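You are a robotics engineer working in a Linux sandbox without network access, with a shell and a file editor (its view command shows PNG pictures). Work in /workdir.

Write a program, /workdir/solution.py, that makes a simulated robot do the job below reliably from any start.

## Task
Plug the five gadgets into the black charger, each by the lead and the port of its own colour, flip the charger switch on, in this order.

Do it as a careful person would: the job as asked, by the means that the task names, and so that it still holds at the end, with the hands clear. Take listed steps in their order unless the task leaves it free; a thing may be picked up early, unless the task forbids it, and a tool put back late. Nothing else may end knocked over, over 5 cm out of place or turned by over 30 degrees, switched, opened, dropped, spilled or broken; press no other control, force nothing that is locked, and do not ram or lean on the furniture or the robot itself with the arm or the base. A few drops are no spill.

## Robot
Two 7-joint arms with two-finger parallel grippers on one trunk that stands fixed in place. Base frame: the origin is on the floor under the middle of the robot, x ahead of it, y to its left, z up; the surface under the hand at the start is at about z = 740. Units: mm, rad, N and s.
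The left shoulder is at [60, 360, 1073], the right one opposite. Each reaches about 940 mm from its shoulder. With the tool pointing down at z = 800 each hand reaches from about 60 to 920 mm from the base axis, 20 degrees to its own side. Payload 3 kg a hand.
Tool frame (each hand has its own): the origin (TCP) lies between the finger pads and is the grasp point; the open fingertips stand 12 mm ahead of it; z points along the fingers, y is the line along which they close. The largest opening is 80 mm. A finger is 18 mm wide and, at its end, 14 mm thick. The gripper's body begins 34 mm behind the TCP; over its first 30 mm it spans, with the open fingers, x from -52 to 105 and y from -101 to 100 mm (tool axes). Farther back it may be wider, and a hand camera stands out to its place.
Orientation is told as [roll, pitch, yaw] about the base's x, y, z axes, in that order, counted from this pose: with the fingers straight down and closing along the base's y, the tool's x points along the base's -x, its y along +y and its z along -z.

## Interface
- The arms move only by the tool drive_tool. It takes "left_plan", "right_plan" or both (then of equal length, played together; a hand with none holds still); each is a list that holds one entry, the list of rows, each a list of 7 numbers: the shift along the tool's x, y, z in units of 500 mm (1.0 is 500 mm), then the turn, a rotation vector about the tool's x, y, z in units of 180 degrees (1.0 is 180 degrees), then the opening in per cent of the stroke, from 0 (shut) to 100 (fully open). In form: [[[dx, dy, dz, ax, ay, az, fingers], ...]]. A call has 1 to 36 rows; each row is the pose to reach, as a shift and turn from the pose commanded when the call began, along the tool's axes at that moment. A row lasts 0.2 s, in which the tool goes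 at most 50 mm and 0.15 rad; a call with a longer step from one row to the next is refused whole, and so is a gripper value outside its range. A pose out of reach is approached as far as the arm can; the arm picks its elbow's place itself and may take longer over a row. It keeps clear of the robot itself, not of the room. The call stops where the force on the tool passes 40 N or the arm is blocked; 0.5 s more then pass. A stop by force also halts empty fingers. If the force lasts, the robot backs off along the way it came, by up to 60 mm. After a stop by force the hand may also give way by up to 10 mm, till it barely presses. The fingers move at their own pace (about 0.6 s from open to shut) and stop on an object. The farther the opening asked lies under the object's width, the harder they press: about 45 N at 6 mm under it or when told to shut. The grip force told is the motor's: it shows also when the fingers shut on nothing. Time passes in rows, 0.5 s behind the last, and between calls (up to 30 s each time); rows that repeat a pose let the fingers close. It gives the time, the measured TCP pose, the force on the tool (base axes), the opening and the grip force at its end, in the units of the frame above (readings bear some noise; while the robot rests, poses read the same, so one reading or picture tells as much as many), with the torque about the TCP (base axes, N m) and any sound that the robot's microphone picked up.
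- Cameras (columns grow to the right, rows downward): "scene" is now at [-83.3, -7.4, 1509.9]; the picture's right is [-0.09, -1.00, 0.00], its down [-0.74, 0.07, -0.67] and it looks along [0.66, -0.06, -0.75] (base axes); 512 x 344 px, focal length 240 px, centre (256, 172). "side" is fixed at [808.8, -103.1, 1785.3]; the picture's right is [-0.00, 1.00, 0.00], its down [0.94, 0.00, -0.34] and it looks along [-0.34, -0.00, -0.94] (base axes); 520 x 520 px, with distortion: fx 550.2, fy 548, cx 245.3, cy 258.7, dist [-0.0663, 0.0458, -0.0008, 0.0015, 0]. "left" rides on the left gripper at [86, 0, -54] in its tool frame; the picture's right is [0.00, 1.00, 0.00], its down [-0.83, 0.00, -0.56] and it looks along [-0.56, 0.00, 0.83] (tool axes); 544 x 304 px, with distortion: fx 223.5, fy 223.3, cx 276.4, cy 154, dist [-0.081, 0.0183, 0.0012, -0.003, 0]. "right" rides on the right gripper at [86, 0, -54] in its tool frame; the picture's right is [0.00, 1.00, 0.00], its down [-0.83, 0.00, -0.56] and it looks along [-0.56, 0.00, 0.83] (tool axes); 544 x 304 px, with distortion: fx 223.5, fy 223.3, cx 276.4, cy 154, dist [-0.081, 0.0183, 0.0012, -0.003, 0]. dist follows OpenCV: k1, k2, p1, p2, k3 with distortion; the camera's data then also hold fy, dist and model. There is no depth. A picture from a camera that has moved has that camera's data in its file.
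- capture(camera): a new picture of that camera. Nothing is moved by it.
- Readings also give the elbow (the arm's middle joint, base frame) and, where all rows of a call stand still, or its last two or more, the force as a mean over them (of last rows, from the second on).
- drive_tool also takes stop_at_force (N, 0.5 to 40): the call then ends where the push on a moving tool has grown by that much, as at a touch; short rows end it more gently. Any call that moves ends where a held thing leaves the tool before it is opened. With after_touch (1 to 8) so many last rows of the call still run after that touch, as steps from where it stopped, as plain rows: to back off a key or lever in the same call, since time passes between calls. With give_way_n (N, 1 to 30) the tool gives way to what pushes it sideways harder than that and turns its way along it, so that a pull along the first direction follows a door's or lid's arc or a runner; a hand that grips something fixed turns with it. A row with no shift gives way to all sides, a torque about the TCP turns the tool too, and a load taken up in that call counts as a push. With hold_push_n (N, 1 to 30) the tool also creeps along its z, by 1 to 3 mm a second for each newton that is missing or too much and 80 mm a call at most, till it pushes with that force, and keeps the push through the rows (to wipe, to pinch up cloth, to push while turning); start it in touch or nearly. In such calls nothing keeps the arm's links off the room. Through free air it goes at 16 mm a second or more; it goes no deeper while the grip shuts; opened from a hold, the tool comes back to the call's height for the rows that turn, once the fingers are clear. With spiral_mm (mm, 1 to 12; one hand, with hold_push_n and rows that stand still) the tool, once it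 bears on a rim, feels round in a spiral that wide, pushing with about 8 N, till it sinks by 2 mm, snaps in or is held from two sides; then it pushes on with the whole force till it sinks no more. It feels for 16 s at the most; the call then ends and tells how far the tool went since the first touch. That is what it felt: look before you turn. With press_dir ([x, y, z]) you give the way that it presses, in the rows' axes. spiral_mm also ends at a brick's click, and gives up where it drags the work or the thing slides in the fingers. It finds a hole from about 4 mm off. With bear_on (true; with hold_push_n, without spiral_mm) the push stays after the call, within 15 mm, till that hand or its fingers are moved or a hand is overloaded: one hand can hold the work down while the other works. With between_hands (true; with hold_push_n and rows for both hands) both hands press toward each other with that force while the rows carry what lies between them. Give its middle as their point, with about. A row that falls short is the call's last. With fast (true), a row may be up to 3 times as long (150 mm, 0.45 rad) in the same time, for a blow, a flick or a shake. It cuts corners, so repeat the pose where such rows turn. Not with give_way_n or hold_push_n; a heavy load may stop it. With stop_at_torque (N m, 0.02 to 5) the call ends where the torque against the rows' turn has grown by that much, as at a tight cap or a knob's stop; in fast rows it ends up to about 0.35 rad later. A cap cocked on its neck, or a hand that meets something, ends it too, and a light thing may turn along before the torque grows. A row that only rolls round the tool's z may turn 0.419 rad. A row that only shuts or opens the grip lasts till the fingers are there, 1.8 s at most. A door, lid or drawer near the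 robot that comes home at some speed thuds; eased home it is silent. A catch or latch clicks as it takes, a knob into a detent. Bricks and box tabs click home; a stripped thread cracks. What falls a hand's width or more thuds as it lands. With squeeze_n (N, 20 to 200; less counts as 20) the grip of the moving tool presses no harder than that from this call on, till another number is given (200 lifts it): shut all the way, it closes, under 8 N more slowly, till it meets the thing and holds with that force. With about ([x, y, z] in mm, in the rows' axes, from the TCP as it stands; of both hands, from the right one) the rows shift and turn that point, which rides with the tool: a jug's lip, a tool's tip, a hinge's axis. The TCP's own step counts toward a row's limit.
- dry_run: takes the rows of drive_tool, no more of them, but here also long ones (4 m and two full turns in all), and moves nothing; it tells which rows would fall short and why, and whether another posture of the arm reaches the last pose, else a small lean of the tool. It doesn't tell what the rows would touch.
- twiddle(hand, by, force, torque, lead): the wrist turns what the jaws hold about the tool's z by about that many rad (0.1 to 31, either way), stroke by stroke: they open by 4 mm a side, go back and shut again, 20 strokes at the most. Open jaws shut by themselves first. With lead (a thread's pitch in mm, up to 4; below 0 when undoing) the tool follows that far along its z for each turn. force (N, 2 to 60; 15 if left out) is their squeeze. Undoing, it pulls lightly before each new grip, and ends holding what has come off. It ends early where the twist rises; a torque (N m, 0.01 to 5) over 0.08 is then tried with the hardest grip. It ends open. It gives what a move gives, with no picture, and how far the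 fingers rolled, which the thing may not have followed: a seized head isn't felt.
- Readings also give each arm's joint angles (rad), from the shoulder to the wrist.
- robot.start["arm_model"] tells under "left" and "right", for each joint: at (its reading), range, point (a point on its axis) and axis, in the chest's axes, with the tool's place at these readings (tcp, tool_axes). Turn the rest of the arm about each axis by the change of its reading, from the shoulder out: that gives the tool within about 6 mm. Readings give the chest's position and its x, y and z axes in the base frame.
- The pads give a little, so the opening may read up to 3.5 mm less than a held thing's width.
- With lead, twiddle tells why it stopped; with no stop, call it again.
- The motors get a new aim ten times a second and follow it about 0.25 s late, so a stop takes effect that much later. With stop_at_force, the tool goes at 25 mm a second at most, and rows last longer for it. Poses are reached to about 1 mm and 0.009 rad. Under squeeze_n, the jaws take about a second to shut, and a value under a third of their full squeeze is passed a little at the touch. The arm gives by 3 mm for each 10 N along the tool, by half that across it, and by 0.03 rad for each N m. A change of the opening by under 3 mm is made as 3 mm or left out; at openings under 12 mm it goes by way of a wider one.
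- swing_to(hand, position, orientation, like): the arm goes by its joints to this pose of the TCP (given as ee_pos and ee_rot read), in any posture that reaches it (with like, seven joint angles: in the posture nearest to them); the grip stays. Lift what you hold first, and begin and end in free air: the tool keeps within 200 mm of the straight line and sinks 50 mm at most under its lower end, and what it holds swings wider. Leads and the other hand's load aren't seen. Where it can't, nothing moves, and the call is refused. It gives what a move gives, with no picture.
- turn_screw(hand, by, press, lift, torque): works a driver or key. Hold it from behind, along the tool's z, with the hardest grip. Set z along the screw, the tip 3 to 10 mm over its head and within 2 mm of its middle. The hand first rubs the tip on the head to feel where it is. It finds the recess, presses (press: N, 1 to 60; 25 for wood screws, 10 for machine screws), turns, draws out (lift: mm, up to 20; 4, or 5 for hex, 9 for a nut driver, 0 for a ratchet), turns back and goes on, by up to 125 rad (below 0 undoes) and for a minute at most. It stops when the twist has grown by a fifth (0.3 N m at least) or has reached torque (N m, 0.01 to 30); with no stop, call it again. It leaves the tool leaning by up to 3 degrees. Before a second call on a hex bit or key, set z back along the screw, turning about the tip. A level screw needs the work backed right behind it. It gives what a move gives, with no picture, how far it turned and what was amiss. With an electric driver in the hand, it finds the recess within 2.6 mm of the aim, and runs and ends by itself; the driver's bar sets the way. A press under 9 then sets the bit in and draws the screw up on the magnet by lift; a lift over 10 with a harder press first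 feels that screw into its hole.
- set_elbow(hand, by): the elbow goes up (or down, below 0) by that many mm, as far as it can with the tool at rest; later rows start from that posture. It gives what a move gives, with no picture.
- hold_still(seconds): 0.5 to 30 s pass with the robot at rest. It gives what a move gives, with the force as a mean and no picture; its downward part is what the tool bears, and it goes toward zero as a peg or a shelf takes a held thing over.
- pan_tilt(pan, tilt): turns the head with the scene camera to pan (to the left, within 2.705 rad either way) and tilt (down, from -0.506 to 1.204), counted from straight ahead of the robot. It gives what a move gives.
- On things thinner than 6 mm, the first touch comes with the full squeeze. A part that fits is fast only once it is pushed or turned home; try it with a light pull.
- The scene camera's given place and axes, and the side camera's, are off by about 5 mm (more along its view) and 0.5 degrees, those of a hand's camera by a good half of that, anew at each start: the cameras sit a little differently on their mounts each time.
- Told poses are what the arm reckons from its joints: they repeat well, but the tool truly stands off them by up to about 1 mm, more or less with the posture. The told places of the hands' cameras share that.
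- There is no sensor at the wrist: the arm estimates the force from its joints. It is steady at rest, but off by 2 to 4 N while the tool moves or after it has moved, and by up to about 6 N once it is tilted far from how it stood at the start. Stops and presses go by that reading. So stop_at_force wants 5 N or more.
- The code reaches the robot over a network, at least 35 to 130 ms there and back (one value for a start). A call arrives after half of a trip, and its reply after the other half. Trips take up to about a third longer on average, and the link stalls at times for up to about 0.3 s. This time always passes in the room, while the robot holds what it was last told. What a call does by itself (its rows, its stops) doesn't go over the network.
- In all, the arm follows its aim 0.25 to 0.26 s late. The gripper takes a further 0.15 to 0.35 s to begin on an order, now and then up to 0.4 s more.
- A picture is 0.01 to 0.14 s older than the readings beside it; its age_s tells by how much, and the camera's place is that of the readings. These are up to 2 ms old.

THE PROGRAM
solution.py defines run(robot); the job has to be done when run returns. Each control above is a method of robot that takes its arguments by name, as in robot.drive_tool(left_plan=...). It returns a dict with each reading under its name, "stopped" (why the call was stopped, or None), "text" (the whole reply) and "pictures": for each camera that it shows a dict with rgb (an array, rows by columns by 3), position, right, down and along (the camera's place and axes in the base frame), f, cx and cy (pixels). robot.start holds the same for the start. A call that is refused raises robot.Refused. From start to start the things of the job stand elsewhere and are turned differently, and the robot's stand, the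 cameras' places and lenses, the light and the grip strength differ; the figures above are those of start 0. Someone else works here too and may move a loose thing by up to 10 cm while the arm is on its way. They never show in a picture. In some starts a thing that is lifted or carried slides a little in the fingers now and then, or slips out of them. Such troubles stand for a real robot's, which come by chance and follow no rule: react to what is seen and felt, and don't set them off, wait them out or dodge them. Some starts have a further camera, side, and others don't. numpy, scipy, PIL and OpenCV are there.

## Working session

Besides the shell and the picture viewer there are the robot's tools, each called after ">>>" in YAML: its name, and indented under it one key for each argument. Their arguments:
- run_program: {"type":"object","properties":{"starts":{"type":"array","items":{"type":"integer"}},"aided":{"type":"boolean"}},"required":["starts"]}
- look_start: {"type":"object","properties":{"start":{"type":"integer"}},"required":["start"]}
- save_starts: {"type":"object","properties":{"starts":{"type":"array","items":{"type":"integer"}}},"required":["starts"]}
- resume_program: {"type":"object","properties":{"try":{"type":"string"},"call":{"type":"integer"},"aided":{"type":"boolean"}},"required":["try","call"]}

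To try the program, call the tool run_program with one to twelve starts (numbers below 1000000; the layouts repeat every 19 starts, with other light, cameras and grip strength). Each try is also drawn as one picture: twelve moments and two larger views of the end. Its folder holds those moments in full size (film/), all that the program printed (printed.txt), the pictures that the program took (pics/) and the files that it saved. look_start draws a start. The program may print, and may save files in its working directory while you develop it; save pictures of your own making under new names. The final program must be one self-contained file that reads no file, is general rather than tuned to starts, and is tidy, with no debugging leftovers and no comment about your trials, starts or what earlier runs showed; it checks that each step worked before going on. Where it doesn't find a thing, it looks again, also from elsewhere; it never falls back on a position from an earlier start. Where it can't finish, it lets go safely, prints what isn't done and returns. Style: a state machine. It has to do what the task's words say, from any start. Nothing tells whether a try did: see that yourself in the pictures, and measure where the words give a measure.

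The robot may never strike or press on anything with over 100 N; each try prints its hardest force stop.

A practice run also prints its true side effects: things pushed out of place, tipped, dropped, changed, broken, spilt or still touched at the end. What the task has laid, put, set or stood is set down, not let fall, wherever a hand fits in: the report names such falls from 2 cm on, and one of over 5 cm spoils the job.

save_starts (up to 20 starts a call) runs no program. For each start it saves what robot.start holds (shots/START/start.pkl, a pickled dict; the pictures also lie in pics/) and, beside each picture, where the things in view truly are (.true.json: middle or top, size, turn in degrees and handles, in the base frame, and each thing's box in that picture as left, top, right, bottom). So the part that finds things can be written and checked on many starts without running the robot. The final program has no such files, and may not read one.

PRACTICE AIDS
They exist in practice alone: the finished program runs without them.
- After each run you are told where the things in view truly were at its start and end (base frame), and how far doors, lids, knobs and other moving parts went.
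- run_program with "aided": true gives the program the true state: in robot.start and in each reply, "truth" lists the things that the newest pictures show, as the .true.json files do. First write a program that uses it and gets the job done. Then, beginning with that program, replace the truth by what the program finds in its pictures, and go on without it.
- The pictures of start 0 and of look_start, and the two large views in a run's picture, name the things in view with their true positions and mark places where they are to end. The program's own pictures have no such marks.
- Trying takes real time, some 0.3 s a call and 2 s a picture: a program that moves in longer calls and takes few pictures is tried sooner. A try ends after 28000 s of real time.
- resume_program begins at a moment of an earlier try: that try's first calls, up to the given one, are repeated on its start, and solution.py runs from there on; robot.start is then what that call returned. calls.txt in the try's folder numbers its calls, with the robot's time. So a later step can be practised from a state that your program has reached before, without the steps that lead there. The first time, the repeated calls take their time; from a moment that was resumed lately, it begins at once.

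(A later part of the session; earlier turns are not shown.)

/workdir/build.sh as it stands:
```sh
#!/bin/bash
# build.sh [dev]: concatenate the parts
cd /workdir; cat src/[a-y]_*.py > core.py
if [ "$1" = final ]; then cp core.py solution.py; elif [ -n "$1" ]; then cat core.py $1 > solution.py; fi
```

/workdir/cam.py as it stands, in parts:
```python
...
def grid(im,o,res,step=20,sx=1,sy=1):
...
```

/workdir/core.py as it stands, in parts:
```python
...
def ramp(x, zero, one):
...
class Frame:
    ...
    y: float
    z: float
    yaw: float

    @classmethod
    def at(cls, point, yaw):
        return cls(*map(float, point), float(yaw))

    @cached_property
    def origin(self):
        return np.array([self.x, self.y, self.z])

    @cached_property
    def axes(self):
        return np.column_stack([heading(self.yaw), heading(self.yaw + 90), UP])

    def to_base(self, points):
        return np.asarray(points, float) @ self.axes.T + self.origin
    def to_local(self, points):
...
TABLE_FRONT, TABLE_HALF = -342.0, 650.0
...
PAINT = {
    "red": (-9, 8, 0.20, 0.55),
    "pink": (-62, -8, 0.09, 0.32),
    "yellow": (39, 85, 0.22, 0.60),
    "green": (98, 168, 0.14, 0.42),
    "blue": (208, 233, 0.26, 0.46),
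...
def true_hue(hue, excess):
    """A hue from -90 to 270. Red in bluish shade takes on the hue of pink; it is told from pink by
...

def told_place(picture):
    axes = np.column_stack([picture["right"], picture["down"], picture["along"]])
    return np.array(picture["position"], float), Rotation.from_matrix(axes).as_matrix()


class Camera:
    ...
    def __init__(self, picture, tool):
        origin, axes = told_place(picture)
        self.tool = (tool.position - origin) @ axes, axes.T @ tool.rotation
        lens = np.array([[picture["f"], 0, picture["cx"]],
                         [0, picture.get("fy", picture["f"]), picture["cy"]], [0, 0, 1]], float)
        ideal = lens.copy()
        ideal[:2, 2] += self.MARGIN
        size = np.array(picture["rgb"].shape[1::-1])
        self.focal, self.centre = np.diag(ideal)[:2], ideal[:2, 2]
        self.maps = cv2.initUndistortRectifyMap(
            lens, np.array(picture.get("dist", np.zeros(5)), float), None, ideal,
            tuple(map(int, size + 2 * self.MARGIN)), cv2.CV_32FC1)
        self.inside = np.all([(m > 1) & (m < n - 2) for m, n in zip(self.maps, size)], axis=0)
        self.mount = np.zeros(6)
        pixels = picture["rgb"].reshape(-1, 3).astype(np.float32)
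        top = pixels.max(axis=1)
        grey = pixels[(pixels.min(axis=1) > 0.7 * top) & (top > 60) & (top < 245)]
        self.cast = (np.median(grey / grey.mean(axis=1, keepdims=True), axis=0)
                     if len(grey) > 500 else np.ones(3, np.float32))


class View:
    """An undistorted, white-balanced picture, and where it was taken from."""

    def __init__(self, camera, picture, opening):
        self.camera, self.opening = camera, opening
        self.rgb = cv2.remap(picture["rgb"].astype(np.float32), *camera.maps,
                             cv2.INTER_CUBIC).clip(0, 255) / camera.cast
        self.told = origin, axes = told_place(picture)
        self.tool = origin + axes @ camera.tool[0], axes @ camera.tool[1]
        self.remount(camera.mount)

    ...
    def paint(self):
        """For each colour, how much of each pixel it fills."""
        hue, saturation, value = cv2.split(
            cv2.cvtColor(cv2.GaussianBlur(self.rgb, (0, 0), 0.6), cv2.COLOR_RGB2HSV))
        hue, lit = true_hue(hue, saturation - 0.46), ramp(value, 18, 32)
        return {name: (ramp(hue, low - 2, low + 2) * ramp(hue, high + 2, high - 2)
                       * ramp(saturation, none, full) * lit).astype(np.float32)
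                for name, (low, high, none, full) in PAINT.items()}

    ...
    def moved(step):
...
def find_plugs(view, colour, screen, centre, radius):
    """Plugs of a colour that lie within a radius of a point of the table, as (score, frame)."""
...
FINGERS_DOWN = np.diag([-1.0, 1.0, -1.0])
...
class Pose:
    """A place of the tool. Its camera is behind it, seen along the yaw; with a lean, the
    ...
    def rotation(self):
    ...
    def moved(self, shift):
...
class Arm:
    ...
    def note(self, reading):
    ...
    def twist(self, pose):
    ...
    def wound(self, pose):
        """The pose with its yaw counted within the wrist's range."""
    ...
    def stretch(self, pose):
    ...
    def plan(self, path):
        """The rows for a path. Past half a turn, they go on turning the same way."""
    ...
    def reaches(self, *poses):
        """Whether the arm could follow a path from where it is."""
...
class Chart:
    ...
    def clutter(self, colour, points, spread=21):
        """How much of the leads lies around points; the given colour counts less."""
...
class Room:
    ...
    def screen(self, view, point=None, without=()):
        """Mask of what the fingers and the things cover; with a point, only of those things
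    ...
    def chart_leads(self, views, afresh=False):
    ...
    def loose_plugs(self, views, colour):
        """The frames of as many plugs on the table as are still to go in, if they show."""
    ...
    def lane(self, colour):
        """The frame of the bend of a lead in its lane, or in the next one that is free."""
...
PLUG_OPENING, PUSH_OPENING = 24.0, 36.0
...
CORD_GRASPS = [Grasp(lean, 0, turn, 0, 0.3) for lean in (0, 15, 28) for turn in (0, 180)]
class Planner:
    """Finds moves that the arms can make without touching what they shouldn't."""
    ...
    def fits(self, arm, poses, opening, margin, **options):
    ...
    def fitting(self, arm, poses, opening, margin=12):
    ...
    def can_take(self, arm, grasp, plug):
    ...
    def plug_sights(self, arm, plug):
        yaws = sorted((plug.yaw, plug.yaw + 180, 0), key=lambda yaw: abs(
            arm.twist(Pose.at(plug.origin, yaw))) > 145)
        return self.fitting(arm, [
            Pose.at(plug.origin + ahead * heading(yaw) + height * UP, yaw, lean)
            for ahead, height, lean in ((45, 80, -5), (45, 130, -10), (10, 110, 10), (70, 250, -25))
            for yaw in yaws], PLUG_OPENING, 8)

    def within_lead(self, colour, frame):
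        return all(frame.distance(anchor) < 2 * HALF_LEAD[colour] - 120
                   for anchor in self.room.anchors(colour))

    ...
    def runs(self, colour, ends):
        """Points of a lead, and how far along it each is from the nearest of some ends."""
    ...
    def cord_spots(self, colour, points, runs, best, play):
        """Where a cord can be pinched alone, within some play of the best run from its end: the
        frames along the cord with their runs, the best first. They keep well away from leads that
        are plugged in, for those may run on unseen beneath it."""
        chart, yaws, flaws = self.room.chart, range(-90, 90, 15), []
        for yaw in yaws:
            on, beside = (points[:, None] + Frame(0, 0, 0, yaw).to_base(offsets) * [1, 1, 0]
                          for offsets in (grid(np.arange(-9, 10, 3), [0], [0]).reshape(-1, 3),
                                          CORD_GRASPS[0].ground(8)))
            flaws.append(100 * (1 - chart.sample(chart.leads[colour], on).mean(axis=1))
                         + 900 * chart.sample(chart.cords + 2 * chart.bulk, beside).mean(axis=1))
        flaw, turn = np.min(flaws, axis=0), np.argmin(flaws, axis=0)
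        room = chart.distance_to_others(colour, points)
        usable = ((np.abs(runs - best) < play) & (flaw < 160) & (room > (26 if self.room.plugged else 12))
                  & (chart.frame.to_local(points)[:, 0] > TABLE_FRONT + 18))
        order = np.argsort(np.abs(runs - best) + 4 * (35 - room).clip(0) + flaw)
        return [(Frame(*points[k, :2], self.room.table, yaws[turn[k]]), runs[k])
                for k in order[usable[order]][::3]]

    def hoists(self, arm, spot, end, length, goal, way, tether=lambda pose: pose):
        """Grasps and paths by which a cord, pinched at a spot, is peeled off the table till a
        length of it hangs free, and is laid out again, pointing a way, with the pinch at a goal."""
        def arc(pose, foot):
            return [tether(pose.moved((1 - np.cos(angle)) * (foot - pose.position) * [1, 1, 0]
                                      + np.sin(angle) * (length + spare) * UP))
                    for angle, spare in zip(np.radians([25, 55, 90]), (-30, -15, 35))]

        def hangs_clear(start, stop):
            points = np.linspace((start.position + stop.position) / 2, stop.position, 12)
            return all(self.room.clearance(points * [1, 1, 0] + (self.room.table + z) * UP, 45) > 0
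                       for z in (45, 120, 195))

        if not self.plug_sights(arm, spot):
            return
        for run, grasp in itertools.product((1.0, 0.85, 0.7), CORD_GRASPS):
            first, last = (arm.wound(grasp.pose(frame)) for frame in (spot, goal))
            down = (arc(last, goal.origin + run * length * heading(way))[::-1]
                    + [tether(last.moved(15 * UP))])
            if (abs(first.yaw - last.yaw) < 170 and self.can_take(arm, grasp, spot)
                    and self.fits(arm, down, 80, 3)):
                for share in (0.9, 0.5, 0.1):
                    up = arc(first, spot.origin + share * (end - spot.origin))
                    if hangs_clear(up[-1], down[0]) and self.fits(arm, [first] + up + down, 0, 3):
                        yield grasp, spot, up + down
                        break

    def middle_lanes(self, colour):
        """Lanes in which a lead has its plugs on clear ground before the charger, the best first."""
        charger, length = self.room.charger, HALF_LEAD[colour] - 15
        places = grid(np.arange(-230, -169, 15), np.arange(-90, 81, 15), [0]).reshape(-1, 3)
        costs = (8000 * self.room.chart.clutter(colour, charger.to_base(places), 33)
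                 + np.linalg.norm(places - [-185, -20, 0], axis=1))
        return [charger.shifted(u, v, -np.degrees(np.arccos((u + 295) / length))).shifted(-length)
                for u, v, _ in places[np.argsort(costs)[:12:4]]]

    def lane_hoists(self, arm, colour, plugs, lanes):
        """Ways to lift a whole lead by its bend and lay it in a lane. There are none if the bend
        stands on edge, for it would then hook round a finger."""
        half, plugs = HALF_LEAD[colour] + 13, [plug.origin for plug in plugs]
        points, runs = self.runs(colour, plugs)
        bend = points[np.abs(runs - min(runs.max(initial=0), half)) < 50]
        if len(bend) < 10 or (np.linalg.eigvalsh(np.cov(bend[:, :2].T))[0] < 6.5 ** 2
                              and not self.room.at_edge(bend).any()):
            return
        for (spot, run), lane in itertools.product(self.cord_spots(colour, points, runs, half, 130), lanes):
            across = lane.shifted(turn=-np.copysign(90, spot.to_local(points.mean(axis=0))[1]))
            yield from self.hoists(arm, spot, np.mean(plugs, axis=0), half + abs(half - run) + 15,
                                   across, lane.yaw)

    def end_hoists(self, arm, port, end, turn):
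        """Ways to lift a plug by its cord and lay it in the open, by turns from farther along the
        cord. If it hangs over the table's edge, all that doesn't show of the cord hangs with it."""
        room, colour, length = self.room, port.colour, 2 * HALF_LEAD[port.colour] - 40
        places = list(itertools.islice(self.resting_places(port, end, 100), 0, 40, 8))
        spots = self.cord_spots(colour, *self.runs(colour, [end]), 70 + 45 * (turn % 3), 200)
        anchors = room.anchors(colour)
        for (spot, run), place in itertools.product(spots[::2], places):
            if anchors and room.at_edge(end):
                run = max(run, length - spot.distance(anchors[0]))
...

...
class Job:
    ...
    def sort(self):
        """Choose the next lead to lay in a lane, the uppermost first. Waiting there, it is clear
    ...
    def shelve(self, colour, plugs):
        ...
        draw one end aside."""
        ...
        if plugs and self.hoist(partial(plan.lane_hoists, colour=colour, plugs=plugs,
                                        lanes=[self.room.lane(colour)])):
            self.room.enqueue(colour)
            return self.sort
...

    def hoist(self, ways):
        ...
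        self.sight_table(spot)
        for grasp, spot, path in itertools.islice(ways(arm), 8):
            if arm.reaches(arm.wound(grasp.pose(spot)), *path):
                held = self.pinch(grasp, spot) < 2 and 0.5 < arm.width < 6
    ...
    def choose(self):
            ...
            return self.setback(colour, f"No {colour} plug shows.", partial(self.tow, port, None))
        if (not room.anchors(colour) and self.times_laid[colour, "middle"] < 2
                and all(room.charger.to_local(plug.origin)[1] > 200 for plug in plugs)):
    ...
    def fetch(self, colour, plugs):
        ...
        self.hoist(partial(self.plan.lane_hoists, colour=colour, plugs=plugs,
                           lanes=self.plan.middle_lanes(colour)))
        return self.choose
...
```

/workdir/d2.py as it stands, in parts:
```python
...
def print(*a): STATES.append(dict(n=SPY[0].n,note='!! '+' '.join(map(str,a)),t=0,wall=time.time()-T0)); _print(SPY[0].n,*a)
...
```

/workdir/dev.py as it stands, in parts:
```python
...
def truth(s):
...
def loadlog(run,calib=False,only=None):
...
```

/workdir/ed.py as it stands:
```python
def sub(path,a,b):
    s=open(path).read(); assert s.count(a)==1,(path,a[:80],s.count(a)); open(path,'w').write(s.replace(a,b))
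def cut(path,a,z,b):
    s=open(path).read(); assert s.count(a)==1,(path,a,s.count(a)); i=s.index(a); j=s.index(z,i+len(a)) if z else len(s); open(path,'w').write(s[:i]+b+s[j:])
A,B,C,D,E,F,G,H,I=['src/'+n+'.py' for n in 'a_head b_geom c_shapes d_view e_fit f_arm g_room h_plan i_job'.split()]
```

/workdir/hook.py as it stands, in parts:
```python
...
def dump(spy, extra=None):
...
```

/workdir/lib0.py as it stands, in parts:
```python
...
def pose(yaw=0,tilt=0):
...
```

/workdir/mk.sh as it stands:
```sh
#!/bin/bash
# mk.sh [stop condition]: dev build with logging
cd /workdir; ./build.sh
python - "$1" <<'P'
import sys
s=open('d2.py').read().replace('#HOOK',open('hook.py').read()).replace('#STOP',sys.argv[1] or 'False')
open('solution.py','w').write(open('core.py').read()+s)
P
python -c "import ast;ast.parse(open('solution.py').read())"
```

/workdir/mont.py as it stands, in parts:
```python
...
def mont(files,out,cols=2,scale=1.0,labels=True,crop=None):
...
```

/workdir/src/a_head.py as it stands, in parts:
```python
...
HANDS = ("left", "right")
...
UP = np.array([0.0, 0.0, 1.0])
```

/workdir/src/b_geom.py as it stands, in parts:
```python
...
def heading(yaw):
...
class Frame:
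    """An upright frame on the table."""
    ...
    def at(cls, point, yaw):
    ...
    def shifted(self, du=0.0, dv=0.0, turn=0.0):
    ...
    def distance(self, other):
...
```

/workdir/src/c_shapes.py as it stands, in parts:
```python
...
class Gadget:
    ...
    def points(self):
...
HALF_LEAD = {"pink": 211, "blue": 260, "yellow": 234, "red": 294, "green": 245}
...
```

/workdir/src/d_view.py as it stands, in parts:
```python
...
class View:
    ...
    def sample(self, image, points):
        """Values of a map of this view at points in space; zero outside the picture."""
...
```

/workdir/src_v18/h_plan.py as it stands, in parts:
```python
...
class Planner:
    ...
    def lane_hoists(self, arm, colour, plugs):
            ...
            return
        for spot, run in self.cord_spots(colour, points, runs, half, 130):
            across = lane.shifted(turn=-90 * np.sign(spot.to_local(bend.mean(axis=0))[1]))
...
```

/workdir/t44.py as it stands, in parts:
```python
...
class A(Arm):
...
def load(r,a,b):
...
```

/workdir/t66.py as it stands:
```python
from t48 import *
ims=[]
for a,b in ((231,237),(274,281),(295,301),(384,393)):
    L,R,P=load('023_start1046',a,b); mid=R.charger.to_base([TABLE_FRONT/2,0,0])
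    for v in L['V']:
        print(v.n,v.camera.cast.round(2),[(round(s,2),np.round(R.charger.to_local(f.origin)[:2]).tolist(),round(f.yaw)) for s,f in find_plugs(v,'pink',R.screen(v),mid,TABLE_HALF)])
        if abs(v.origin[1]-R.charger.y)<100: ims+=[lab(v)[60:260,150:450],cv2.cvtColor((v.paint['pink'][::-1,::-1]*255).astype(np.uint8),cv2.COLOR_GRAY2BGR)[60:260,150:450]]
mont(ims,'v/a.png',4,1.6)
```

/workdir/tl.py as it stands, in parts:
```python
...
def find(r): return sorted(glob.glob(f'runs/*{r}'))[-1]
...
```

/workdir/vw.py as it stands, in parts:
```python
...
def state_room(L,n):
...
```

```bash
cd /workdir && cat > t67.py <<'E'
from vw import *
def hs(rgb):
    h,s,v=cv2.cvtColor(np.float32(rgb).reshape(1,1,3),cv2.COLOR_RGB2HSV)[0,0]; return f'{(h+90)%360-90:5.0f} {s:.2f} {v:3.0f}'
def tablecast(v):
    p=v.rgb[v.clear][::7]; top=p.max(1); raw=(p*v.camera.cast).max(1)
    g=p[(p.min(1)>0.65*top)&(top>np.percentile(top,40))&(raw<248)]
    return np.median(g/g.mean(1,keepdims=True),0)
for f in sorted(glob.glob('runs/02[1-3]_*/log.pkl')):
    r=f[5:-8]; s=int(r.split('start')[1]); T=truth(s); seen={}
    def only(i,x):
        if x['note'].startswith('sort'): seen[x['hand']]=seen.get(x['hand'],0)+1; return seen[x['hand']]<=2
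    L=loadlog(f[:-8],only=only); out=r
    for c,h in (('pink','left'),('pink','right'),('red','left')):
        best=None
        for v in L['V']:
            if v.hand!=h: continue
            for t in T:
                if t['name']==c+' plug':
                    p=np.array(t['centre'])+[[0,0,4]]; rgb=v.sample(cv2.GaussianBlur(v.rgb,(0,0),0.8),p)[0]
                    d=np.linalg.norm(p[0]-v.origin)
                    if rgb[0]>1.25*rgb[1] and (best is None or d<best[0]): best=d,rgb,tablecast(v)
        out+=' | '+(hs(best[1])+' >'+hs(best[1]/best[2])[:10] if best else ' '*26)
    print(out)
E
timeout 570 python t67.py
```

```text
021_start1007 |   -22 0.36 210 >  -24 0.36 |   -24 0.36 225 >  -24 0.37 |     1 0.56 180 >   -0 0.55
021_start1008 |   -16 0.40 198 >  -24 0.38 |   -26 0.35 219 >  -26 0.36 |     1 0.62 161 >   -1 0.59
021_start1011 |   -16 0.36 236 >  -29 0.34 |   -25 0.34 223 >  -26 0.35 |     2 0.64 203 >   -1 0.60
021_start1012 |   -19 0.39 208 >  -26 0.38 |   -22 0.38 199 >  -23 0.39 |     4 0.53 193 >    2 0.50
021_start1013 |   -30 0.24 226 >  -49 0.22 |   -39 0.23 216 >  -43 0.23 |    12 0.31 226 >    4 0.25
021_start1015 |   -17 0.39 222 >  -22 0.39 |   -23 0.40 181 >  -24 0.41 |    -1 0.58 171 >   -3 0.58
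021_start1021 |   -23 0.39 228 >  -27 0.38 |   -23 0.35 225 >  -23 0.36 |     2 0.50 179 >   -0 0.48
021_start1022 |   -18 0.38 227 >  -27 0.37 |   -24 0.36 205 >  -24 0.37 |     0 0.59 196 >   -3 0.58
021_start1024 |   -17 0.38 201 >  -21 0.37 |   -22 0.37 209 >  -23 0.38 |     2 0.55 177 >    1 0.53
022_start1028 |   -20 0.35 236 >  -28 0.35 |   -26 0.33 208 >  -26 0.33 |     2 0.59 204 >   -0 0.57
022_start1029 |   -16 0.36 213 >  -26 0.35 |   -22 0.37 189 >  -23 0.37 |     3 0.55 191 >   -1 0.52
022_start1033 |   -17 0.37 235 >  -26 0.36 |   -21 0.34 220 >  -24 0.35 |     4 0.57 216 >    1 0.54
022_start1035 |   -20 0.40 204 >  -26 0.39 |   -12 0.40 214 >  -26 0.38 |     4 0.53 207 >    1 0.50
022_start1036 |   -22 0.39 168 >  -25 0.38 |   -37 0.23 215 >  -41 0.22 |    -2 0.63 127 >   -2 0.62
022_start1039 |   -16 0.39 207 >  -25 0.39 |   -26 0.37 211 >  -27 0.37 |     3 0.61 182 >    0 0.58
022_start1040 |   -12 0.39 220 >  -25 0.38 |   -24 0.35 192 >  -25 0.35 |     7 0.47 220 >    0 0.40
022_start1042 |   -17 0.39 233 >  -26 0.38 |   -23 0.37 204 >  -24 0.38 |     2 0.60 218 >   -1 0.57
022_start1043 |   -18 0.39 211 >  -24 0.38 |   -20 0.36 213 >  -26 0.36 |     2 0.55 194 >   -0 0.52
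022_start1044 |   -17 0.39 205 >  -27 0.38 |   -23 0.36 210 >  -26 0.36 |     6 0.48 197 >    2 0.42
023_start1037 |   -20 0.37 226 >  -27 0.36 |   -24 0.36 195 >  -25 0.37 |     4 0.49 212 >    1 0.46
023_start1038 |   -14 0.34 228 >  -30 0.31 |   -18 0.34 188 >  -21 0.35 |     7 0.52 225 >    2 0.45
023_start1045 |   -23 0.35 182 >  -27 0.35 |   -25 0.30 227 >  -30 0.30 |     3 0.52 167 >    1 0.50
023_start1046 |   -13 0.36 221 >  -24 0.34 |   -10 0.21 231 >  -55 0.17 |     4 0.56 203 >    1 0.51
023_start1047 |   -17 0.36 198 >  -28 0.35 |   -23 0.34 199 >  -25 0.34 |     4 0.60 167 >    1 0.56
023_start1048 |   -12 0.40 214 >  -23 0.38 |   -20 0.38 201 >  -21 0.38 |     4 0.56 211 >   -0 0.50
```

```bash
cd /workdir && cp core.py core23.py && cat > e8.py <<'E'
from ed import *
sub(D,'''    "red": (-9, 8, 0.20, 0.55),
    "pink": (-62, -8, 0.09, 0.32),''','''    "red": (-12, 6, 0.20, 0.55),
    "pink": (-62, -11, 0.09, 0.32),''')
cut(D,'''        pixels = picture["rgb"].reshape(-1, 3).astype(np.float32)''','\n\nclass View','''        self.cast = colour_cast(picture["rgb"].astype(np.float32), 60)
''')
sub(D,'''def told_place(picture):''','''def colour_cast(rgb, dark):
    """The colour of what is nearly grey in a picture, and neither dark nor burnt out."""
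    top = rgb.max(axis=2)
    grey = rgb[(rgb.min(axis=2) > 0.7 * top) & (top > dark) & (top < 245)]
    return (np.median(grey / grey.mean(axis=1, keepdims=True), axis=0)
            if len(grey) > 500 else np.ones(3, np.float32))


def told_place(picture):''')
cut(D,'''        """For each colour, how much of each pixel it fills."""''','''    @cached_property
    def any_paint''','''        """For each colour, how much of each pixel it fills. Red and pink are so alike that their
        hues are taken against the light on the table in this very picture."""
        rgb = cv2.GaussianBlur(self.rgb, (0, 0), 0.6)
        hue, saturation, value = cv2.split(cv2.cvtColor(rgb, cv2.COLOR_RGB2HSV))
        light = colour_cast(rgb[::3, ::3], max(60, np.median(value)))
        reddish = true_hue(cv2.cvtColor(rgb / light, cv2.COLOR_RGB2HSV)[..., 0], saturation - 0.46)
        maps = {}
        for name, (low, high, none, full) in PAINT.items():
            own = reddish if name in ("red", "pink") else hue
            maps[name] = (ramp(own, low - 2, low + 2) * ramp(own, high + 2, high - 2)
                          * ramp(saturation, none, full) * ramp(value, 18, 32)).astype(np.float32)
        return maps

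''')
E
python e8.py && ./build.sh && timeout 300 python t66.py; cat > t68.py <<'E'
# old vs new red/pink plug scores in logged views
from vw import *
import core23
oldpaint=core23.View.paint.func
tot=Counter()
for f in sorted(glob.glob('runs/02[2-3]_*/log.pkl'))[int(sys.argv[1])::2]:
    L=loadlog(f[:-8],only=lambda i,x:x['note'].startswith(('sort','choose','pick the red','pick the pink')) and i%2==0); diffs=[]
    for v in L['V']:
        R=state_room(L,v.n); mid=R.charger.to_base([TABLE_FRONT/2,0,0]); res=[]; sc=R.screen(v)
        for p in (oldpaint(v),None):
            v.__dict__.pop('paint',None)
            if p is not None: v.__dict__['paint']=p
            res.append({c:[(round(float(s),2),*np.round(R.charger.to_local(q.origin)[:2]).astype(int).tolist()) for s,q in find_plugs(v,c,sc,mid,TABLE_HALF) if s>0.55] for c in ('red','pink')})
        for c in ('red','pink'):
            for k in (0,1): tot[c,k]+=len(res[k][c])
            if len(res[0][c])!=len(res[1][c]): diffs.append(f'{v.n}{c[0]} {res[0][c]}>{res[1][c]}'.replace(' ',''))
        v.__dict__.pop('paint',None)
    print(f[5:-8],' '.join(diffs)[:420])
print(tot)
E
(timeout 570 python t68.py 0 > o0.txt &  timeout 570 python t68.py 1 > o1.txt; wait); cat o0.txt o1.txt
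```

```text
234 [1.1  0.97 0.93] [(np.float64(0.72), [-141.0, -99.0], 69), (np.float64(0.28), [-189.0, -100.0], -128)]
237 [1.1  0.97 0.93] [(np.float64(1.13), [-178.0, -83.0], 65), (np.float64(1.13), [-140.0, -99.0], 68), (np.float64(0.36), [-213.0, -168.0], 53), (np.float64(0.25), [-223.0, -279.0], -124)]
278 [1.1  0.97 0.93] [(np.float64(1.11), [-112.0, -97.0], -69), (np.float64(0.81), [-83.0, 3.0], -10)]
281 [1.1  0.97 0.93] [(np.float64(1.24), [-85.0, 3.0], -8), (np.float64(1.24), [-111.0, -101.0], -70)]
298 [1.1  0.97 0.93] [(np.float64(1.25), [-91.0, -69.0], -59), (np.float64(1.09), [-112.0, 161.0], 46), (np.float64(0.57), [-150.0, 61.0], 100)]
301 [1.1  0.97 0.93] [(np.float64(0.98), [-91.0, -66.0], -59), (np.float64(0.25), [-149.0, 60.0], -69), (np.float64(0.23), [-119.0, 104.0], 137)]
390 [1.1  0.97 0.93] []
393 [1.1  0.97 0.93] [(np.float64(0.94), [-159.0, 256.0], 60), (np.float64(0.78), [-107.0, 170.0], -47), (np.float64(0.37), [-210.0, 194.0], -148)]
022_start1028 
022_start1033 
022_start1036 225p[(0.85,-102,7),(0.62,-109,32)]>[(0.56,-102,5)]
022_start1040 150r[(0.63,-215,81)]>[(0.96,-215,80),(0.87,-249,56)] 199r[(0.88,-103,206),(0.71,-50,228),(0.69,-188,242),(0.67,-57,181),(0.66,-231,242)]>[(0.76,-236,242),(0.76,-103,206),(0.72,-58,180),(0.63,-42,227)] 334p[(0.75,-100,37)]>[(1.19,-101,37),(1.07,-173,64)] 456r[(1.13,-191,425),(0.85,-87,501)]>[(1.19,-191,423)] 643p[]>[(0.72,-172,194),(0.59,-145,126)] 743p[(0.64,-129,137)]>[]
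022_start1043 224p[(0.83,-107,0)]>[(0.8,-131,54),(0.75,-108,-1)] 439r[(1.15,-17,544)]>[(1.14,-18,543),(0.56,-233,519)]
023_start1037 
023_start1045 222p[(0.63,-108,-10)]>[]
023_start1047 269r[(1.21,-64,421),(0.65,-118,349)]>[(1.2,-64,421)]
Counter({('red', 0): 178, ('red', 1): 177, ('pink', 1): 156, ('pink', 0): 155})
022_start1029 233r[(1.08,-40,610),(0.57,-14,546)]>[(0.99,-41,612)] 528r[(1.25,-40,609),(0.65,-15,544)]>[(1.25,-40,609)] 528p[]>[(0.55,-354,224)] 680r[(1.25,-40,609)]>[(1.26,-40,609),(0.59,-13,545)]
022_start1035 321r[(1.07,-99,388),(0.63,-136,396)]>[(1.0,-99,388)] 340p[(0.59,-71,-61)]>[(1.2,-71,-61),(1.2,-28,-55)] 368r[(1.09,-99,388),(0.7,-136,396)]>[(0.75,-99,388)] 368p[(0.71,-108,-9)]>[(1.18,-108,-9),(1.09,-116,41)] 374p[]>[(0.82,-110,-7)] 412r[(1.09,-99,388),(0.66,-136,396)]>[(0.93,-99,388)] 412p[]>[(1.26,-98,-10)] 420r[(1.28,-99,388),(1.08,-134,398),(0.58,-350,319)]>[(1.28,-99,387),(1.07,-135,398)]
022_start1039 201r[(1.24,-96,530),(1.2,-63,596),(0.65,-325,597)]>[(1.25,-96,530),(1.09,-63,596)] 201p[(1.18,-146,-97),(1.03,-106,-84)]>[(1.2,-107,-83),(1.13,-147,-95),(0.64,-325,597)]
022_start1042 526r[(0.73,-46,543)]>[]
022_start1044 123r[(0.86,-190,81)]>[(1.05,-190,81),(0.82,-229,66)] 143r[(0.91,-28,589),(0.63,-28,549)]>[(0.61,-30,589)] 196r[(0.62,-28,589),(0.56,-27,549)]>[] 427p[(1.21,-128,-18),(1.2,-250,45)]>[(1.11,-250,45),(0.99,-128,-18),(0.57,-31,544)] 468r[(0.91,-28,589),(0.56,-33,541)]>[(0.67,-27,591)] 468p[(1.26,-242,93)]>[(1.23,-242,93),(0.56,-35,540)] 529p[(0.59,-114,121)]>[] 629p[]>[(0.6,-148,90)] 764p[]>[(0.61,-148,96)] 807p[]>[(0.56
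023_start1038 120r[(0.88,-183,41)]>[(1.15,-184,41),(0.7,-225,37)] 143p[]>[(0.91,-78,-155),(0.88,-35,-163)] 168r[]>[(0.77,-183,40)] 300p[(0.84,-98,1)]>[(1.24,-98,1),(0.65,-199,180),(0.57,-56,173)] 627p[]>[(0.57,-102,83)]
023_start1046 212p[]>[(1.03,-179,-82),(0.77,-141,-98)] 237p[]>[(1.13,-178,-83),(1.13,-140,-99)] 255r[(0.64,-113,-100),(0.56,-78,5)]>[] 255p[]>[(1.2,-113,-100),(1.16,-79,5)] 281r[(0.62,-111,-102),(0.6,-84,2)]>[] 281p[]>[(1.24,-85,3),(1.24,-111,-101)] 298p[]>[(1.25,-91,-69),(1.09,-112,161),(0.57,-150,61)] 371p[]>[(1.03,-158,258),(0.65,-119,164)] 449p[(1.27,-58,80),(0.69,-130,215),(0.64,-88,197)]>[(1.23,-58,81),(0.89,-113,212),(0.82,
023_start1048 480p[]>[(0.57,-144,176)] 522r[]>[(0.7,-78,527)] 725r[(0.75,-201,39)]>[(1.04,-202,38),(0.95,-265,22)]
Counter({('pink', 1): 206, ('red', 0): 171, ('pink', 0): 168, ('red', 1): 162})
```

```bash
cd /workdir && cat > t69.py <<'E'
# poses of dry runs near the trunk and whether they fell short
from t44 import *
import re,glob
rows=[]
for f in sorted(glob.glob('runs/02[1-3]_*/log.pkl')):
    L=pickle.load(open(f,'rb')); last={h:L['start'] for h in HANDS}
    for n,name,kw,o in L['calls']:
        if name=='dry_run':
            h='left' if 'left_plan' in kw else 'right'; s=last[h]; arm=A(1 if h=='left' else -1)
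            r,p,y=np.degrees(s[h+'_ee_rot']); P0=Pose.at(s[h+'_ee_pos'],y,-p,r)
            m=re.search(r'fall short: row ([\d, ]+)\((.*?)short by',o['text']); bad=[int(k) for k in re.findall(r'\d+',m.group(1))] if m else []
            for k,row in enumerate(kw[h+'_plan'][0],1):
                if bad and k>bad[0]: break
                Rm=P0.rotation@Rot.from_rotvec(np.array(row[3:6])*np.pi).as_matrix()@FINGERS_DOWN
                yy,pp,rr=Rot.from_matrix(Rm).as_euler('ZYX',degrees=True); q=Pose.at(P0.position+P0.rotation@np.array(row[:3])*500,yy,-pp,rr)
                rows.append((q.x,q.y*arm.side,q.z,yy*arm.side,-pp,arm.stretch(q),arm.twist(q)*arm.side,0 if not bad or k<bad[0] else 4 if 'joint 4' in m.group(2) else 9 if 'body' in m.group(2) else 1,int(f[-12:-8]),n))
        elif 'left_ee_pos' in o: last={h:o for h in HANDS}
rows=np.array(rows); np.save('dry.npy',rows)
for lo in np.arange(0.2,0.56,0.03):
    m=(rows[:,5]>=lo)&(rows[:,5]<lo+0.03); print(round(lo,2),Counter(rows[m,7].astype(int).tolist()))
b=rows[rows[:,7]==9]; _,i=np.unique(np.round(b[:,:5]/15),axis=0,return_index=True); print(b[i][:40])
E
timeout 500 python t69.py
```

```text
0.2 Counter()
0.23 Counter({0: 4})
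0.26 Counter({0: 18, 9: 7})
0.29 Counter({0: 52, 4: 3, 9: 2})
0.32 Counter({0: 169, 4: 6})
0.35 Counter({0: 190, 4: 6})
0.38 Counter({0: 199, 1: 4})
0.41 Counter({0: 235, 1: 1})
0.44 Counter({0: 365, 1: 4})
0.47 Counter({0: 511, 1: 2})
0.5 Counter({0: 725, 1: 5})
0.53 Counter({0: 1001, 1: 8})
0.56 Counter({0: 1099, 1: 13})
[[ 346.23  352.3   809.27  -57.51    0.54    0.29  -10.97    9.   1045.    576.  ]
 [ 347.04  361.02  798.15  -25.01    1.67    0.29   19.79    9.   1045.    574.  ]
 [ 348.25  352.76  809.    -59.84    0.48    0.29  -13.41    9.   1046.    621.  ]]
```

```bash
cd /workdir && cat > e9.py <<'E'
from ed import *
sub(D,'"red": (-12, 6, 0.20, 0.55)','"red": (-9, 8, 0.20, 0.55)')
cut(D,'''        """For each colour, how much of each pixel it fills. Red''','''            maps[name] = ''','''        """For each colour, how much of each pixel it fills. Pink is so pale that its hue is taken
        against the light on the table in this very picture."""
        rgb = cv2.GaussianBlur(self.rgb, (0, 0), 0.6)
        hue, saturation, value = cv2.split(cv2.cvtColor(rgb, cv2.COLOR_RGB2HSV))
        light = colour_cast(rgb[::3, ::3], max(60, np.median(value)))
        pale = true_hue(cv2.cvtColor(rgb / light, cv2.COLOR_RGB2HSV)[..., 0], saturation - 0.43)
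        hue, maps = true_hue(hue, saturation - 0.46), {}
        for name, (low, high, none, full) in PAINT.items():
            own = pale if name == "pink" else hue
''')
cut(H,'    def middle_lanes','    def lane_hoists','''    def middle_lane(self, arm, colour):
        """The lane within an arm's reach in which a lead has its plugs on clear ground before the
        charger."""
        charger, length = self.room.charger, HALF_LEAD[colour] - 15
        places = grid(np.arange(-215, -169, 15), np.arange(-165, 81, 15), [0]).reshape(-1, 3)
        costs = (8000 * self.room.chart.clutter(colour, charger.to_base(places), 33)
                 + np.linalg.norm((places - [-185, -60, 0]) * [1, 0.5, 0], axis=1)
                 + [1000 * (arm.stretch(Pose.at(top)) > 0.96)
                    for top in charger.to_base(places + (length + 75) * UP)])
        u, v, _ = places[np.argmin(costs)]
        return charger.shifted(u, v, -np.degrees(np.arccos((u + 255) / length))).shifted(-length)

''')
sub(H,'def lane_hoists(self, arm, colour, plugs, lanes):','def lane_hoists(self, arm, colour, plugs, lane):')
sub(H,'for (spot, run), lane in itertools.product(self.cord_spots(colour, points, runs, half, 130), lanes):','for spot, run in self.cord_spots(colour, points, runs, half, 130):')
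cut(H,'''        order = np.argsort(np.abs(runs - best)''','''    def hoists''','''        order, spots = np.argsort(np.abs(runs - best) + 4 * (35 - room).clip(0) + flaw), []
        for k in order[usable[order]]:
            spot = Frame(*points[k, :2], self.room.table, yaws[turn[k]])
            if all(spot.distance(other) > 11 for other, _ in spots):
                spots.append((spot, runs[k]))
        return spots

''')
sub(H,'itertools.product(spots[::2], places)','itertools.product(spots, places)')
cut(H,'''        if not self.plug_sights(arm, spot):
            return
''','''    def middle_lane''','''        for grasp in CORD_GRASPS if self.plug_sights(arm, spot) else ():
            first, last = (arm.wound(grasp.pose(frame)) for frame in (spot, goal))
            if abs(first.yaw - last.yaw) > 170 or not self.can_take(arm, grasp, spot):
                continue
            ups = [arc(first, spot.origin + share * (end - spot.origin)) for share in (0.9, 0.5, 0.1)]
            downs = [arc(last, goal.origin + run * length * heading(way))[::-1]
                     + [tether(last.moved(15 * UP))] for run in (1.0, 0.85, 0.7)]
            paths = (up + down for down in downs if self.fits(arm, down, 80, 3) for up in ups
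                     if hangs_clear(up[-1], down[0]) and self.fits(arm, [first] + up + down, 0, 3))
            if path := next(paths, None):
                yield grasp, spot, path

''')
cut(H,'''        yaws = sorted((plug.yaw, plug.yaw + 180, 0)''','''    def within_lead''','''        """Poses from which a place on the table shows well; those that cramp the arm come last."""
        poses = [Pose.at(plug.origin + ahead * heading(yaw) + height * UP, yaw, lean)
                 for ahead, height, lean in ((45, 80, -5), (45, 130, -10), (10, 110, 10), (70, 250, -25))
                 for yaw in (plug.yaw, plug.yaw + 180, 0)]
        poses.sort(key=lambda pose: abs(arm.twist(pose)) > 145 or arm.stretch(pose) < 0.34)
        return self.fitting(arm, poses, PLUG_OPENING, 8)

''')
sub(I,'lanes=[self.room.lane(colour)]','lane=self.room.lane(colour)')
sub(I,'lanes=self.plan.middle_lanes(colour)','lane=self.plan.middle_lane(self.arm, colour)')
sub(I,'itertools.islice(ways(arm), 8):\n            if arm.reaches(arm.wound(grasp.pose(spot))','itertools.islice(ways(arm), 24):\n            if arm.reaches(arm.wound(grasp.pose(spot))')
sub(I,'self.times_laid[colour, "middle"] < 2','self.times_laid[colour, "middle"] < 3')
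E
python e9.py && ./mk.sh "" && cat > t65.py <<'E'
from t48 import *
for r,a,b,c in (('023_start1046',592,598,'yellow'),('023_start1046',768,776,'green'),('023_start1045',564,570,'red'),('023_start1045',709,716,'green')):
    L=loadlog(find(r),only=lambda i,x:a<=x['n']<=b and x['note'].startswith('choose')); R=state_room(L,b); V=L['V'][:2]; R.chart_leads(V,True); P=Planner(R,[A(1),A(-1)])
    pl=R.loose_plugs(V,c); l=P.middle_lane(P.arms[0],c)
    print(r,c,len(pl),np.round([*R.charger.to_local(l.shifted(HALF_LEAD[c]-15).origin)[:2],l.yaw]).tolist())
    t=time.time(); W=list(itertools.islice(P.lane_hoists(P.arms[0],c,pl,l),10)); print(round(time.time()-t,1))
    for g,s,p in W: print('  ',g.lean,g.turn,np.round(astuple(s)),np.round([P.arms[0].stretch(q) for q in [g.pose(s)]+p],2))
E
timeout 300 python t65.py; (timeout 500 python t68.py 0 > o0.txt &  timeout 500 python t68.py 1 > o1.txt; wait); cat o0.txt o1.txt | cut -c1-330
```

```text
023_start1046 yellow 2 [-185.0, -60.0, -71.0]
0.4
   15 0 [348. 392. 740. -90.] [0.34 0.32 0.44 0.63 0.82 0.61 0.5  0.49]
   28 0 [348. 392. 740. -90.] [0.36 0.35 0.45 0.64 0.85 0.66 0.55 0.55]
   28 180 [348. 392. 740. -90.] [0.34 0.32 0.41 0.59 0.72 0.48 0.36 0.38]
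   15 180 [351. 404. 740.  60.] [0.37 0.37 0.48 0.67 0.84 0.62 0.5  0.49]
   28 180 [351. 404. 740.  60.] [0.42 0.42 0.53 0.71 0.87 0.66 0.56 0.55]
   0 0 [362. 371. 740. -30.] [0.34 0.32 0.44 0.63 0.82 0.58 0.44 0.44]
   0 0 [365. 416. 740.  15.] [0.35 0.33 0.45 0.64 0.84 0.58 0.44 0.44]
   0 180 [365. 416. 740.  15.] [0.35 0.33 0.45 0.64 0.84 0.58 0.44 0.44]
   15 180 [365. 416. 740.  15.] [0.42 0.42 0.53 0.72 0.87 0.63 0.5  0.49]
   28 180 [365. 416. 740.  15.] [0.49 0.49 0.6  0.78 0.9  0.68 0.56 0.55]
023_start1046 green 2 [-185.0, -60.0, -72.0]
0.4
   0 0 [339. 497. 740. -45.] [0.35 0.33 0.44 0.63 0.8  0.56 0.43 0.43]
   0 180 [339. 497. 740. -45.] [0.35 0.31 0.36 0.46 0.8  0.56 0.43 0.43]
   15 0 [339. 497. 740. -45.] [0.34 0.31 0.41 0.6  0.84 0.61 0.49 0.49]
   15 180 [339. 497. 740. -45.] [0.38 0.35 0.39 0.48 0.76 0.51 0.38 0.39]
   28 0 [339. 497. 740. -45.] [0.34 0.31 0.39 0.56 0.87 0.66 0.55 0.54]
   28 180 [339. 497. 740. -45.] [0.41 0.38 0.42 0.5  0.73 0.48 0.35 0.37]
   0 0 [339. 545. 740.  45.] [0.38 0.36 0.47 0.64 0.82 0.57 0.43 0.43]
   0 180 [339. 545. 740.  45.] [0.38 0.36 0.47 0.64 0.82 0.57 0.43 0.43]
   15 0 [339. 545. 740.  45.] [0.34 0.29 0.39 0.57 0.79 0.52 0.38 0.39]
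   15 180 [339. 545. 740.  45.] [0.45 0.44 0.55 0.72 0.86 0.62 0.5  0.49]
023_start1045 red 2 [-215.0, -165.0, -82.0]
0.4
   15 0 [346. 390. 740. -90.] [0.33 0.32 0.48 0.7  0.97 0.74 0.6  0.59]
   28 0 [346. 390. 740. -90.] [0.36 0.35 0.49 0.71 0.99 0.78 0.65 0.64]
   28 180 [346. 390. 740. -90.] [0.34 0.32 0.45 0.67 0.93 0.64 0.48 0.48]
   15 180 [343. 404. 740. -75.] [0.33 0.32 0.48 0.71 0.97 0.68 0.51 0.5 ]
   28 0 [343. 404. 740. -75.] [0.33 0.31 0.45 0.68 0.95 0.76 0.65 0.64]
   28 180 [343. 404. 740. -75.] [0.36 0.35 0.49 0.71 0.94 0.64 0.48 0.48]
   15 0 [347. 377. 740. -90.] [0.33 0.32 0.48 0.71 0.99 0.75 0.6  0.59]
   28 0 [347. 377. 740. -90.] [0.35 0.34 0.49 0.72 0.96 0.76 0.65 0.64]
   28 180 [347. 377. 740. -90.] [0.34 0.32 0.46 0.68 0.95 0.65 0.48 0.48]
   15 180 [350. 365. 740. -75.] [0.34 0.34 0.5  0.72 0.94 0.67 0.5  0.5 ]
023_start1045 green 2 [-215.0, -165.0, -80.0]
0.4
   0 0 [364. 516. 740.  75.] [0.39 0.38 0.49 0.69 0.95 0.72 0.6  0.58]
   0 180 [364. 516. 740.  75.] [0.39 0.38 0.49 0.69 0.95 0.72 0.6  0.58]
   15 0 [364. 516. 740.  75.] [0.36 0.33 0.44 0.64 0.92 0.68 0.56 0.55]
   15 180 [364. 516. 740.  75.] [0.44 0.44 0.54 0.73 0.98 0.76 0.64 0.63]
   28 0 [364. 516. 740.  75.] [0.34 0.31 0.41 0.61 0.9  0.66 0.53 0.53]
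   28 180 [364. 516. 740.  75.] [0.49 0.49 0.59 0.77 0.96 0.78 0.69 0.68]
   0 0 [370. 527. 740.  45.] [0.4  0.39 0.5  0.69 0.97 0.73 0.6  0.58]
   0 180 [370. 527. 740.  45.] [0.4  0.39 0.5  0.69 0.97 0.73 0.6  0.58]
   15 0 [370. 527. 740.  45.] [0.36 0.32 0.43 0.62 0.94 0.69 0.56 0.55]
   15 180 [370. 527. 740.  45.] [0.47 0.47 0.58 0.77 0.95 0.75 0.64 0.63]
022_start1028 
022_start1033 
022_start1036 225p[(0.85,-102,7),(0.62,-109,32)]>[] 244p[(0.9,-102,9),(0.64,-109,32)]>[(0.7,-102,10)]
022_start1040 334p[(0.75,-100,37)]>[(1.19,-101,37),(1.07,-173,64)] 643p[]>[(0.72,-172,195),(0.61,-145,126)] 743p[(0.64,-129,137)]>[]
022_start1043 224p[(0.83,-107,0)]>[(0.72,-108,-1),(0.67,-132,53)]
023_start1037 
023_start1045 222p[(0.63,-108,-10)]>[]
023_start1047 
Counter({('red', 0): 178, ('red', 1): 178, ('pink', 0): 155, ('pink', 1): 154})
022_start1029 184r[(1.17,-41,609)]>[(1.17,-41,609),(0.75,-13,545)] 528p[]>[(0.55,-354,224)] 680r[(1.25,-40,609)]>[(1.25,-40,609),(0.59,-12,545)]
022_start1035 312p[(1.28,-70,-59),(1.25,-28,-55),(0.6,-135,401)]>[(1.24,-28,-55),(1.24,-71,-59)] 340p[(0.59,-71,-61)]>[(1.2,-71,-61),(1.2,-28,-55)] 368p[(0.71,-108,-9)]>[(1.18,-108,-9),(1.09,-116,41)] 374p[]>[(0.91,-108,-9)] 412p[]>[(1.26,-98,-10)]
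022_start1039 201p[(1.18,-146,-97),(1.03,-106,-84)]>[(1.2,-107,-83),(1.13,-147,-95),(0.58,-325,598)] 247p[(1.05,-106,-83),(1.01,-148,-92),(0.61,-63,595)]>[(1.2,-107,-81),(1.12,-147,-94)] 449p[(0.93,-97,529),(0.56,-64,595)]>[(0.85,-97,529)]
022_start1042 441p[(1.2,-95,-39),(0.7,-45,543)]>[(1.18,-95,-39)]
022_start1044 143r[(0.91,-28,589),(0.63,-28,549)]>[(0.91,-28,588)] 427r[(0.95,-29,587),(0.55,-32,543)]>[(0.92,-29,587)] 529p[(0.59,-114,121)]>[] 629p[]>[(0.6,-148,90)] 764p[]>[(0.61,-148,96)] 807p[]>[(0.56,-147,89)]
023_start1038 143p[]>[(0.9,-78,-155),(0.88,-35,-163)] 300p[(0.84,-98,1)]>[(1.24,-98,1),(0.65,-199,180),(0.57,-56,173)] 627p[]>[(0.57,-102,83)]
023_start1046 212p[]>[(1.04,-179,-81),(0.79,-141,-98)] 237p[]>[(1.13,-178,-83),(1.13,-140,-99)] 255p[]>[(1.2,-113,-100),(1.16,-79,5)] 281p[]>[(1.24,-85,3),(1.24,-111,-101)] 298p[]>[(1.25,-91,-69),(1.09,-112,161),(0.57,-150,61)] 371p[]>[(1.05,-159,257),(0.65,-119,164)] 449p[(1.27,-58,80),(0.69,-130,215),(0.64,-88,197)]>[(1.23,-58
023_start1048 480p[]>[(0.57,-144,176)]
Counter({('pink', 1): 200, ('red', 0): 171, ('red', 1): 171, ('pink', 0): 168})
```

```bash
cd /workdir && cat > t70.py <<'E'
from vw import *
import core23
ims=[]
for r,n in (('022_start1036',225),('023_start1045',222),('022_start1043',224),('022_start1039',449)):
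    L=loadlog(find(r),only=lambda i,x:x['n']==n); v=L['V'][0]; R=state_room(L,n)
    c=R.charger.to_base([-105,10,0] if n<400 else [-85,550,0]); pts=c+grid(np.arange(70,-70,-.6),np.arange(70,-70,-.6),[6])[:,:,0]
    g=lambda m:np.repeat((v.sample(m,pts)*255)[...,None],3,2).astype(np.uint8)
    ims+=[v.sample(v.rgb,pts).clip(0,255).astype(np.uint8)[...,::-1],g(core23.View.paint.func(v)['pink']),g(v.paint['pink']),g(v.paint['red'])]
mont(ims,'v/a.png',8,1.0)
E
timeout 200 python t70.py
```

```text
(no output)
```

View /workdir/v/a.png

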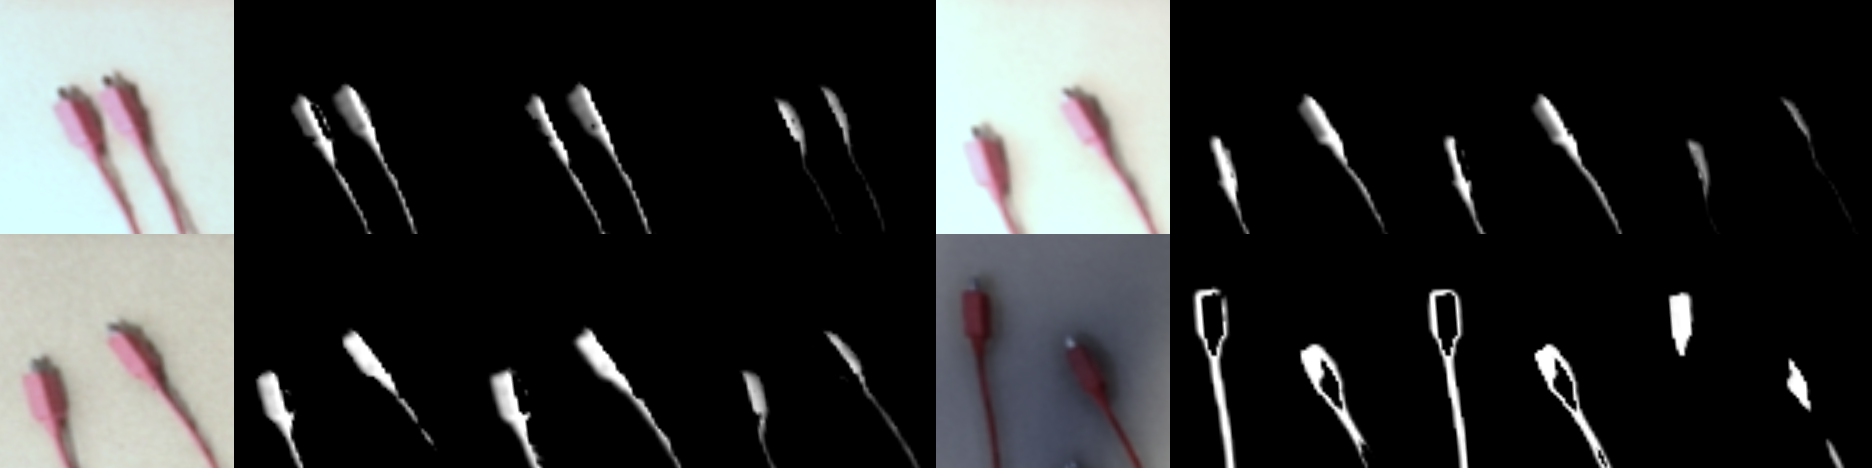

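```bash
cd /workdir && cat > t71.py <<'E'
from t48 import *
import glob
out=[]
for f in sorted(glob.glob('runs/02[1-3]_*/log.pkl'))[int(sys.argv[1])::2]:
    L=loadlog(f[:-8],only=lambda i,x:(x['note'].startswith(('sort','choose')) and i%5==0) or x['note'].startswith(('pick the red','pick the pink')))
    for v in L['V']:
        R=state_room(L,v.n); mid=R.charger.to_base([TABLE_FRONT/2,0,0]); sc=R.screen(v); R.chart_leads([v],True)
        p=dict(v.paint); u=np.maximum(p['red'],p['pink'])
        rgb=cv2.GaussianBlur(v.rgb,(0,0),0.6); hue,sat,val=cv2.split(cv2.cvtColor(rgb,cv2.COLOR_RGB2HSV)); hue=(hue+90)%360-90
        u=(ramp(hue,-64,-60)*ramp(hue,10,6)*ramp(sat,0.12,0.36)*ramp(val,18,32)).astype(np.float32)
        v.__dict__['paint']=dict(p,red=u*0,pink=u)
        for s,q in find_plugs(v,'pink',sc,mid,TABLE_HALF):
            if s>0.55:
                b=q.to_base(grid(np.arange(-24,11,2),(-2,0,2),[3])); b2=q.to_base(grid(np.arange(-10,11,2),(-3,0,3),[6]))
                pts=q.to_base(grid(np.arange(30,-40,-.8),np.arange(22,-22,-.8),[6])[:,:,0])
                out.append((f[-12:-8],v.n,v.note[:13],s,R.chart.sample(R.chart.leads['red'],b).mean(),R.chart.sample(R.chart.leads['pink'],b).mean(),v.sample(p['red'],b2).mean(),v.sample(p['pink'],b2).mean(),v.sample(v.rgb,pts).clip(0,255).astype(np.uint8)[...,::-1]))
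        v.__dict__.pop('paint')
pickle.dump(out,open(f'o{sys.argv[1]}.pkl','wb'))
E
(timeout 560 python t71.py 0 &  timeout 560 python t71.py 1; wait); cat > t72.py <<'E'
from dev import *
O=sum([pickle.load(open(f'o{k}.pkl','rb')) for k in (0,1)],[])
a=np.array([o[3:8] for o in O]); d=a[:,1]-a[:,2]; e=a[:,3]-a[:,4]
print(len(O)); print(np.histogram2d(d,e,[np.arange(-1,1.01,.25)]*2)[0].astype(int))
k=np.argsort(np.abs(d+0.5*e))[:56]; k=k[np.argsort((d+0.5*e)[k])]; ims=[]
for i in k:
    im=cv2.copyMakeBorder(O[i][8],0,36,5,5,0)
    for j,t in enumerate((f'{d[i]:.2f}',f'{e[i]:.2f}',f'{a[i,0]:.2f}')): cv2.putText(im,t,(2,98+12*j),0,0.4,(0,255,255),1)
    ims.append(im)
mont(ims,'v/a.png',28,1.0)
E
python t72.py
```

```text
670
[[256  14   0   0   0   0   0   0]
 [ 10   4   1   0   0   0   0   0]
 [  1   0   0   0   0   0   0   0]
 [  5   0   2   0   0   0   0   0]
 [  3   1   0   5   4   1   4  15]
 [  0   1   0   1   2   0   3   1]
 [  0   0   0   1   1   2   1  13]
 [  0   1   0   0   0   0   8 309]]
```

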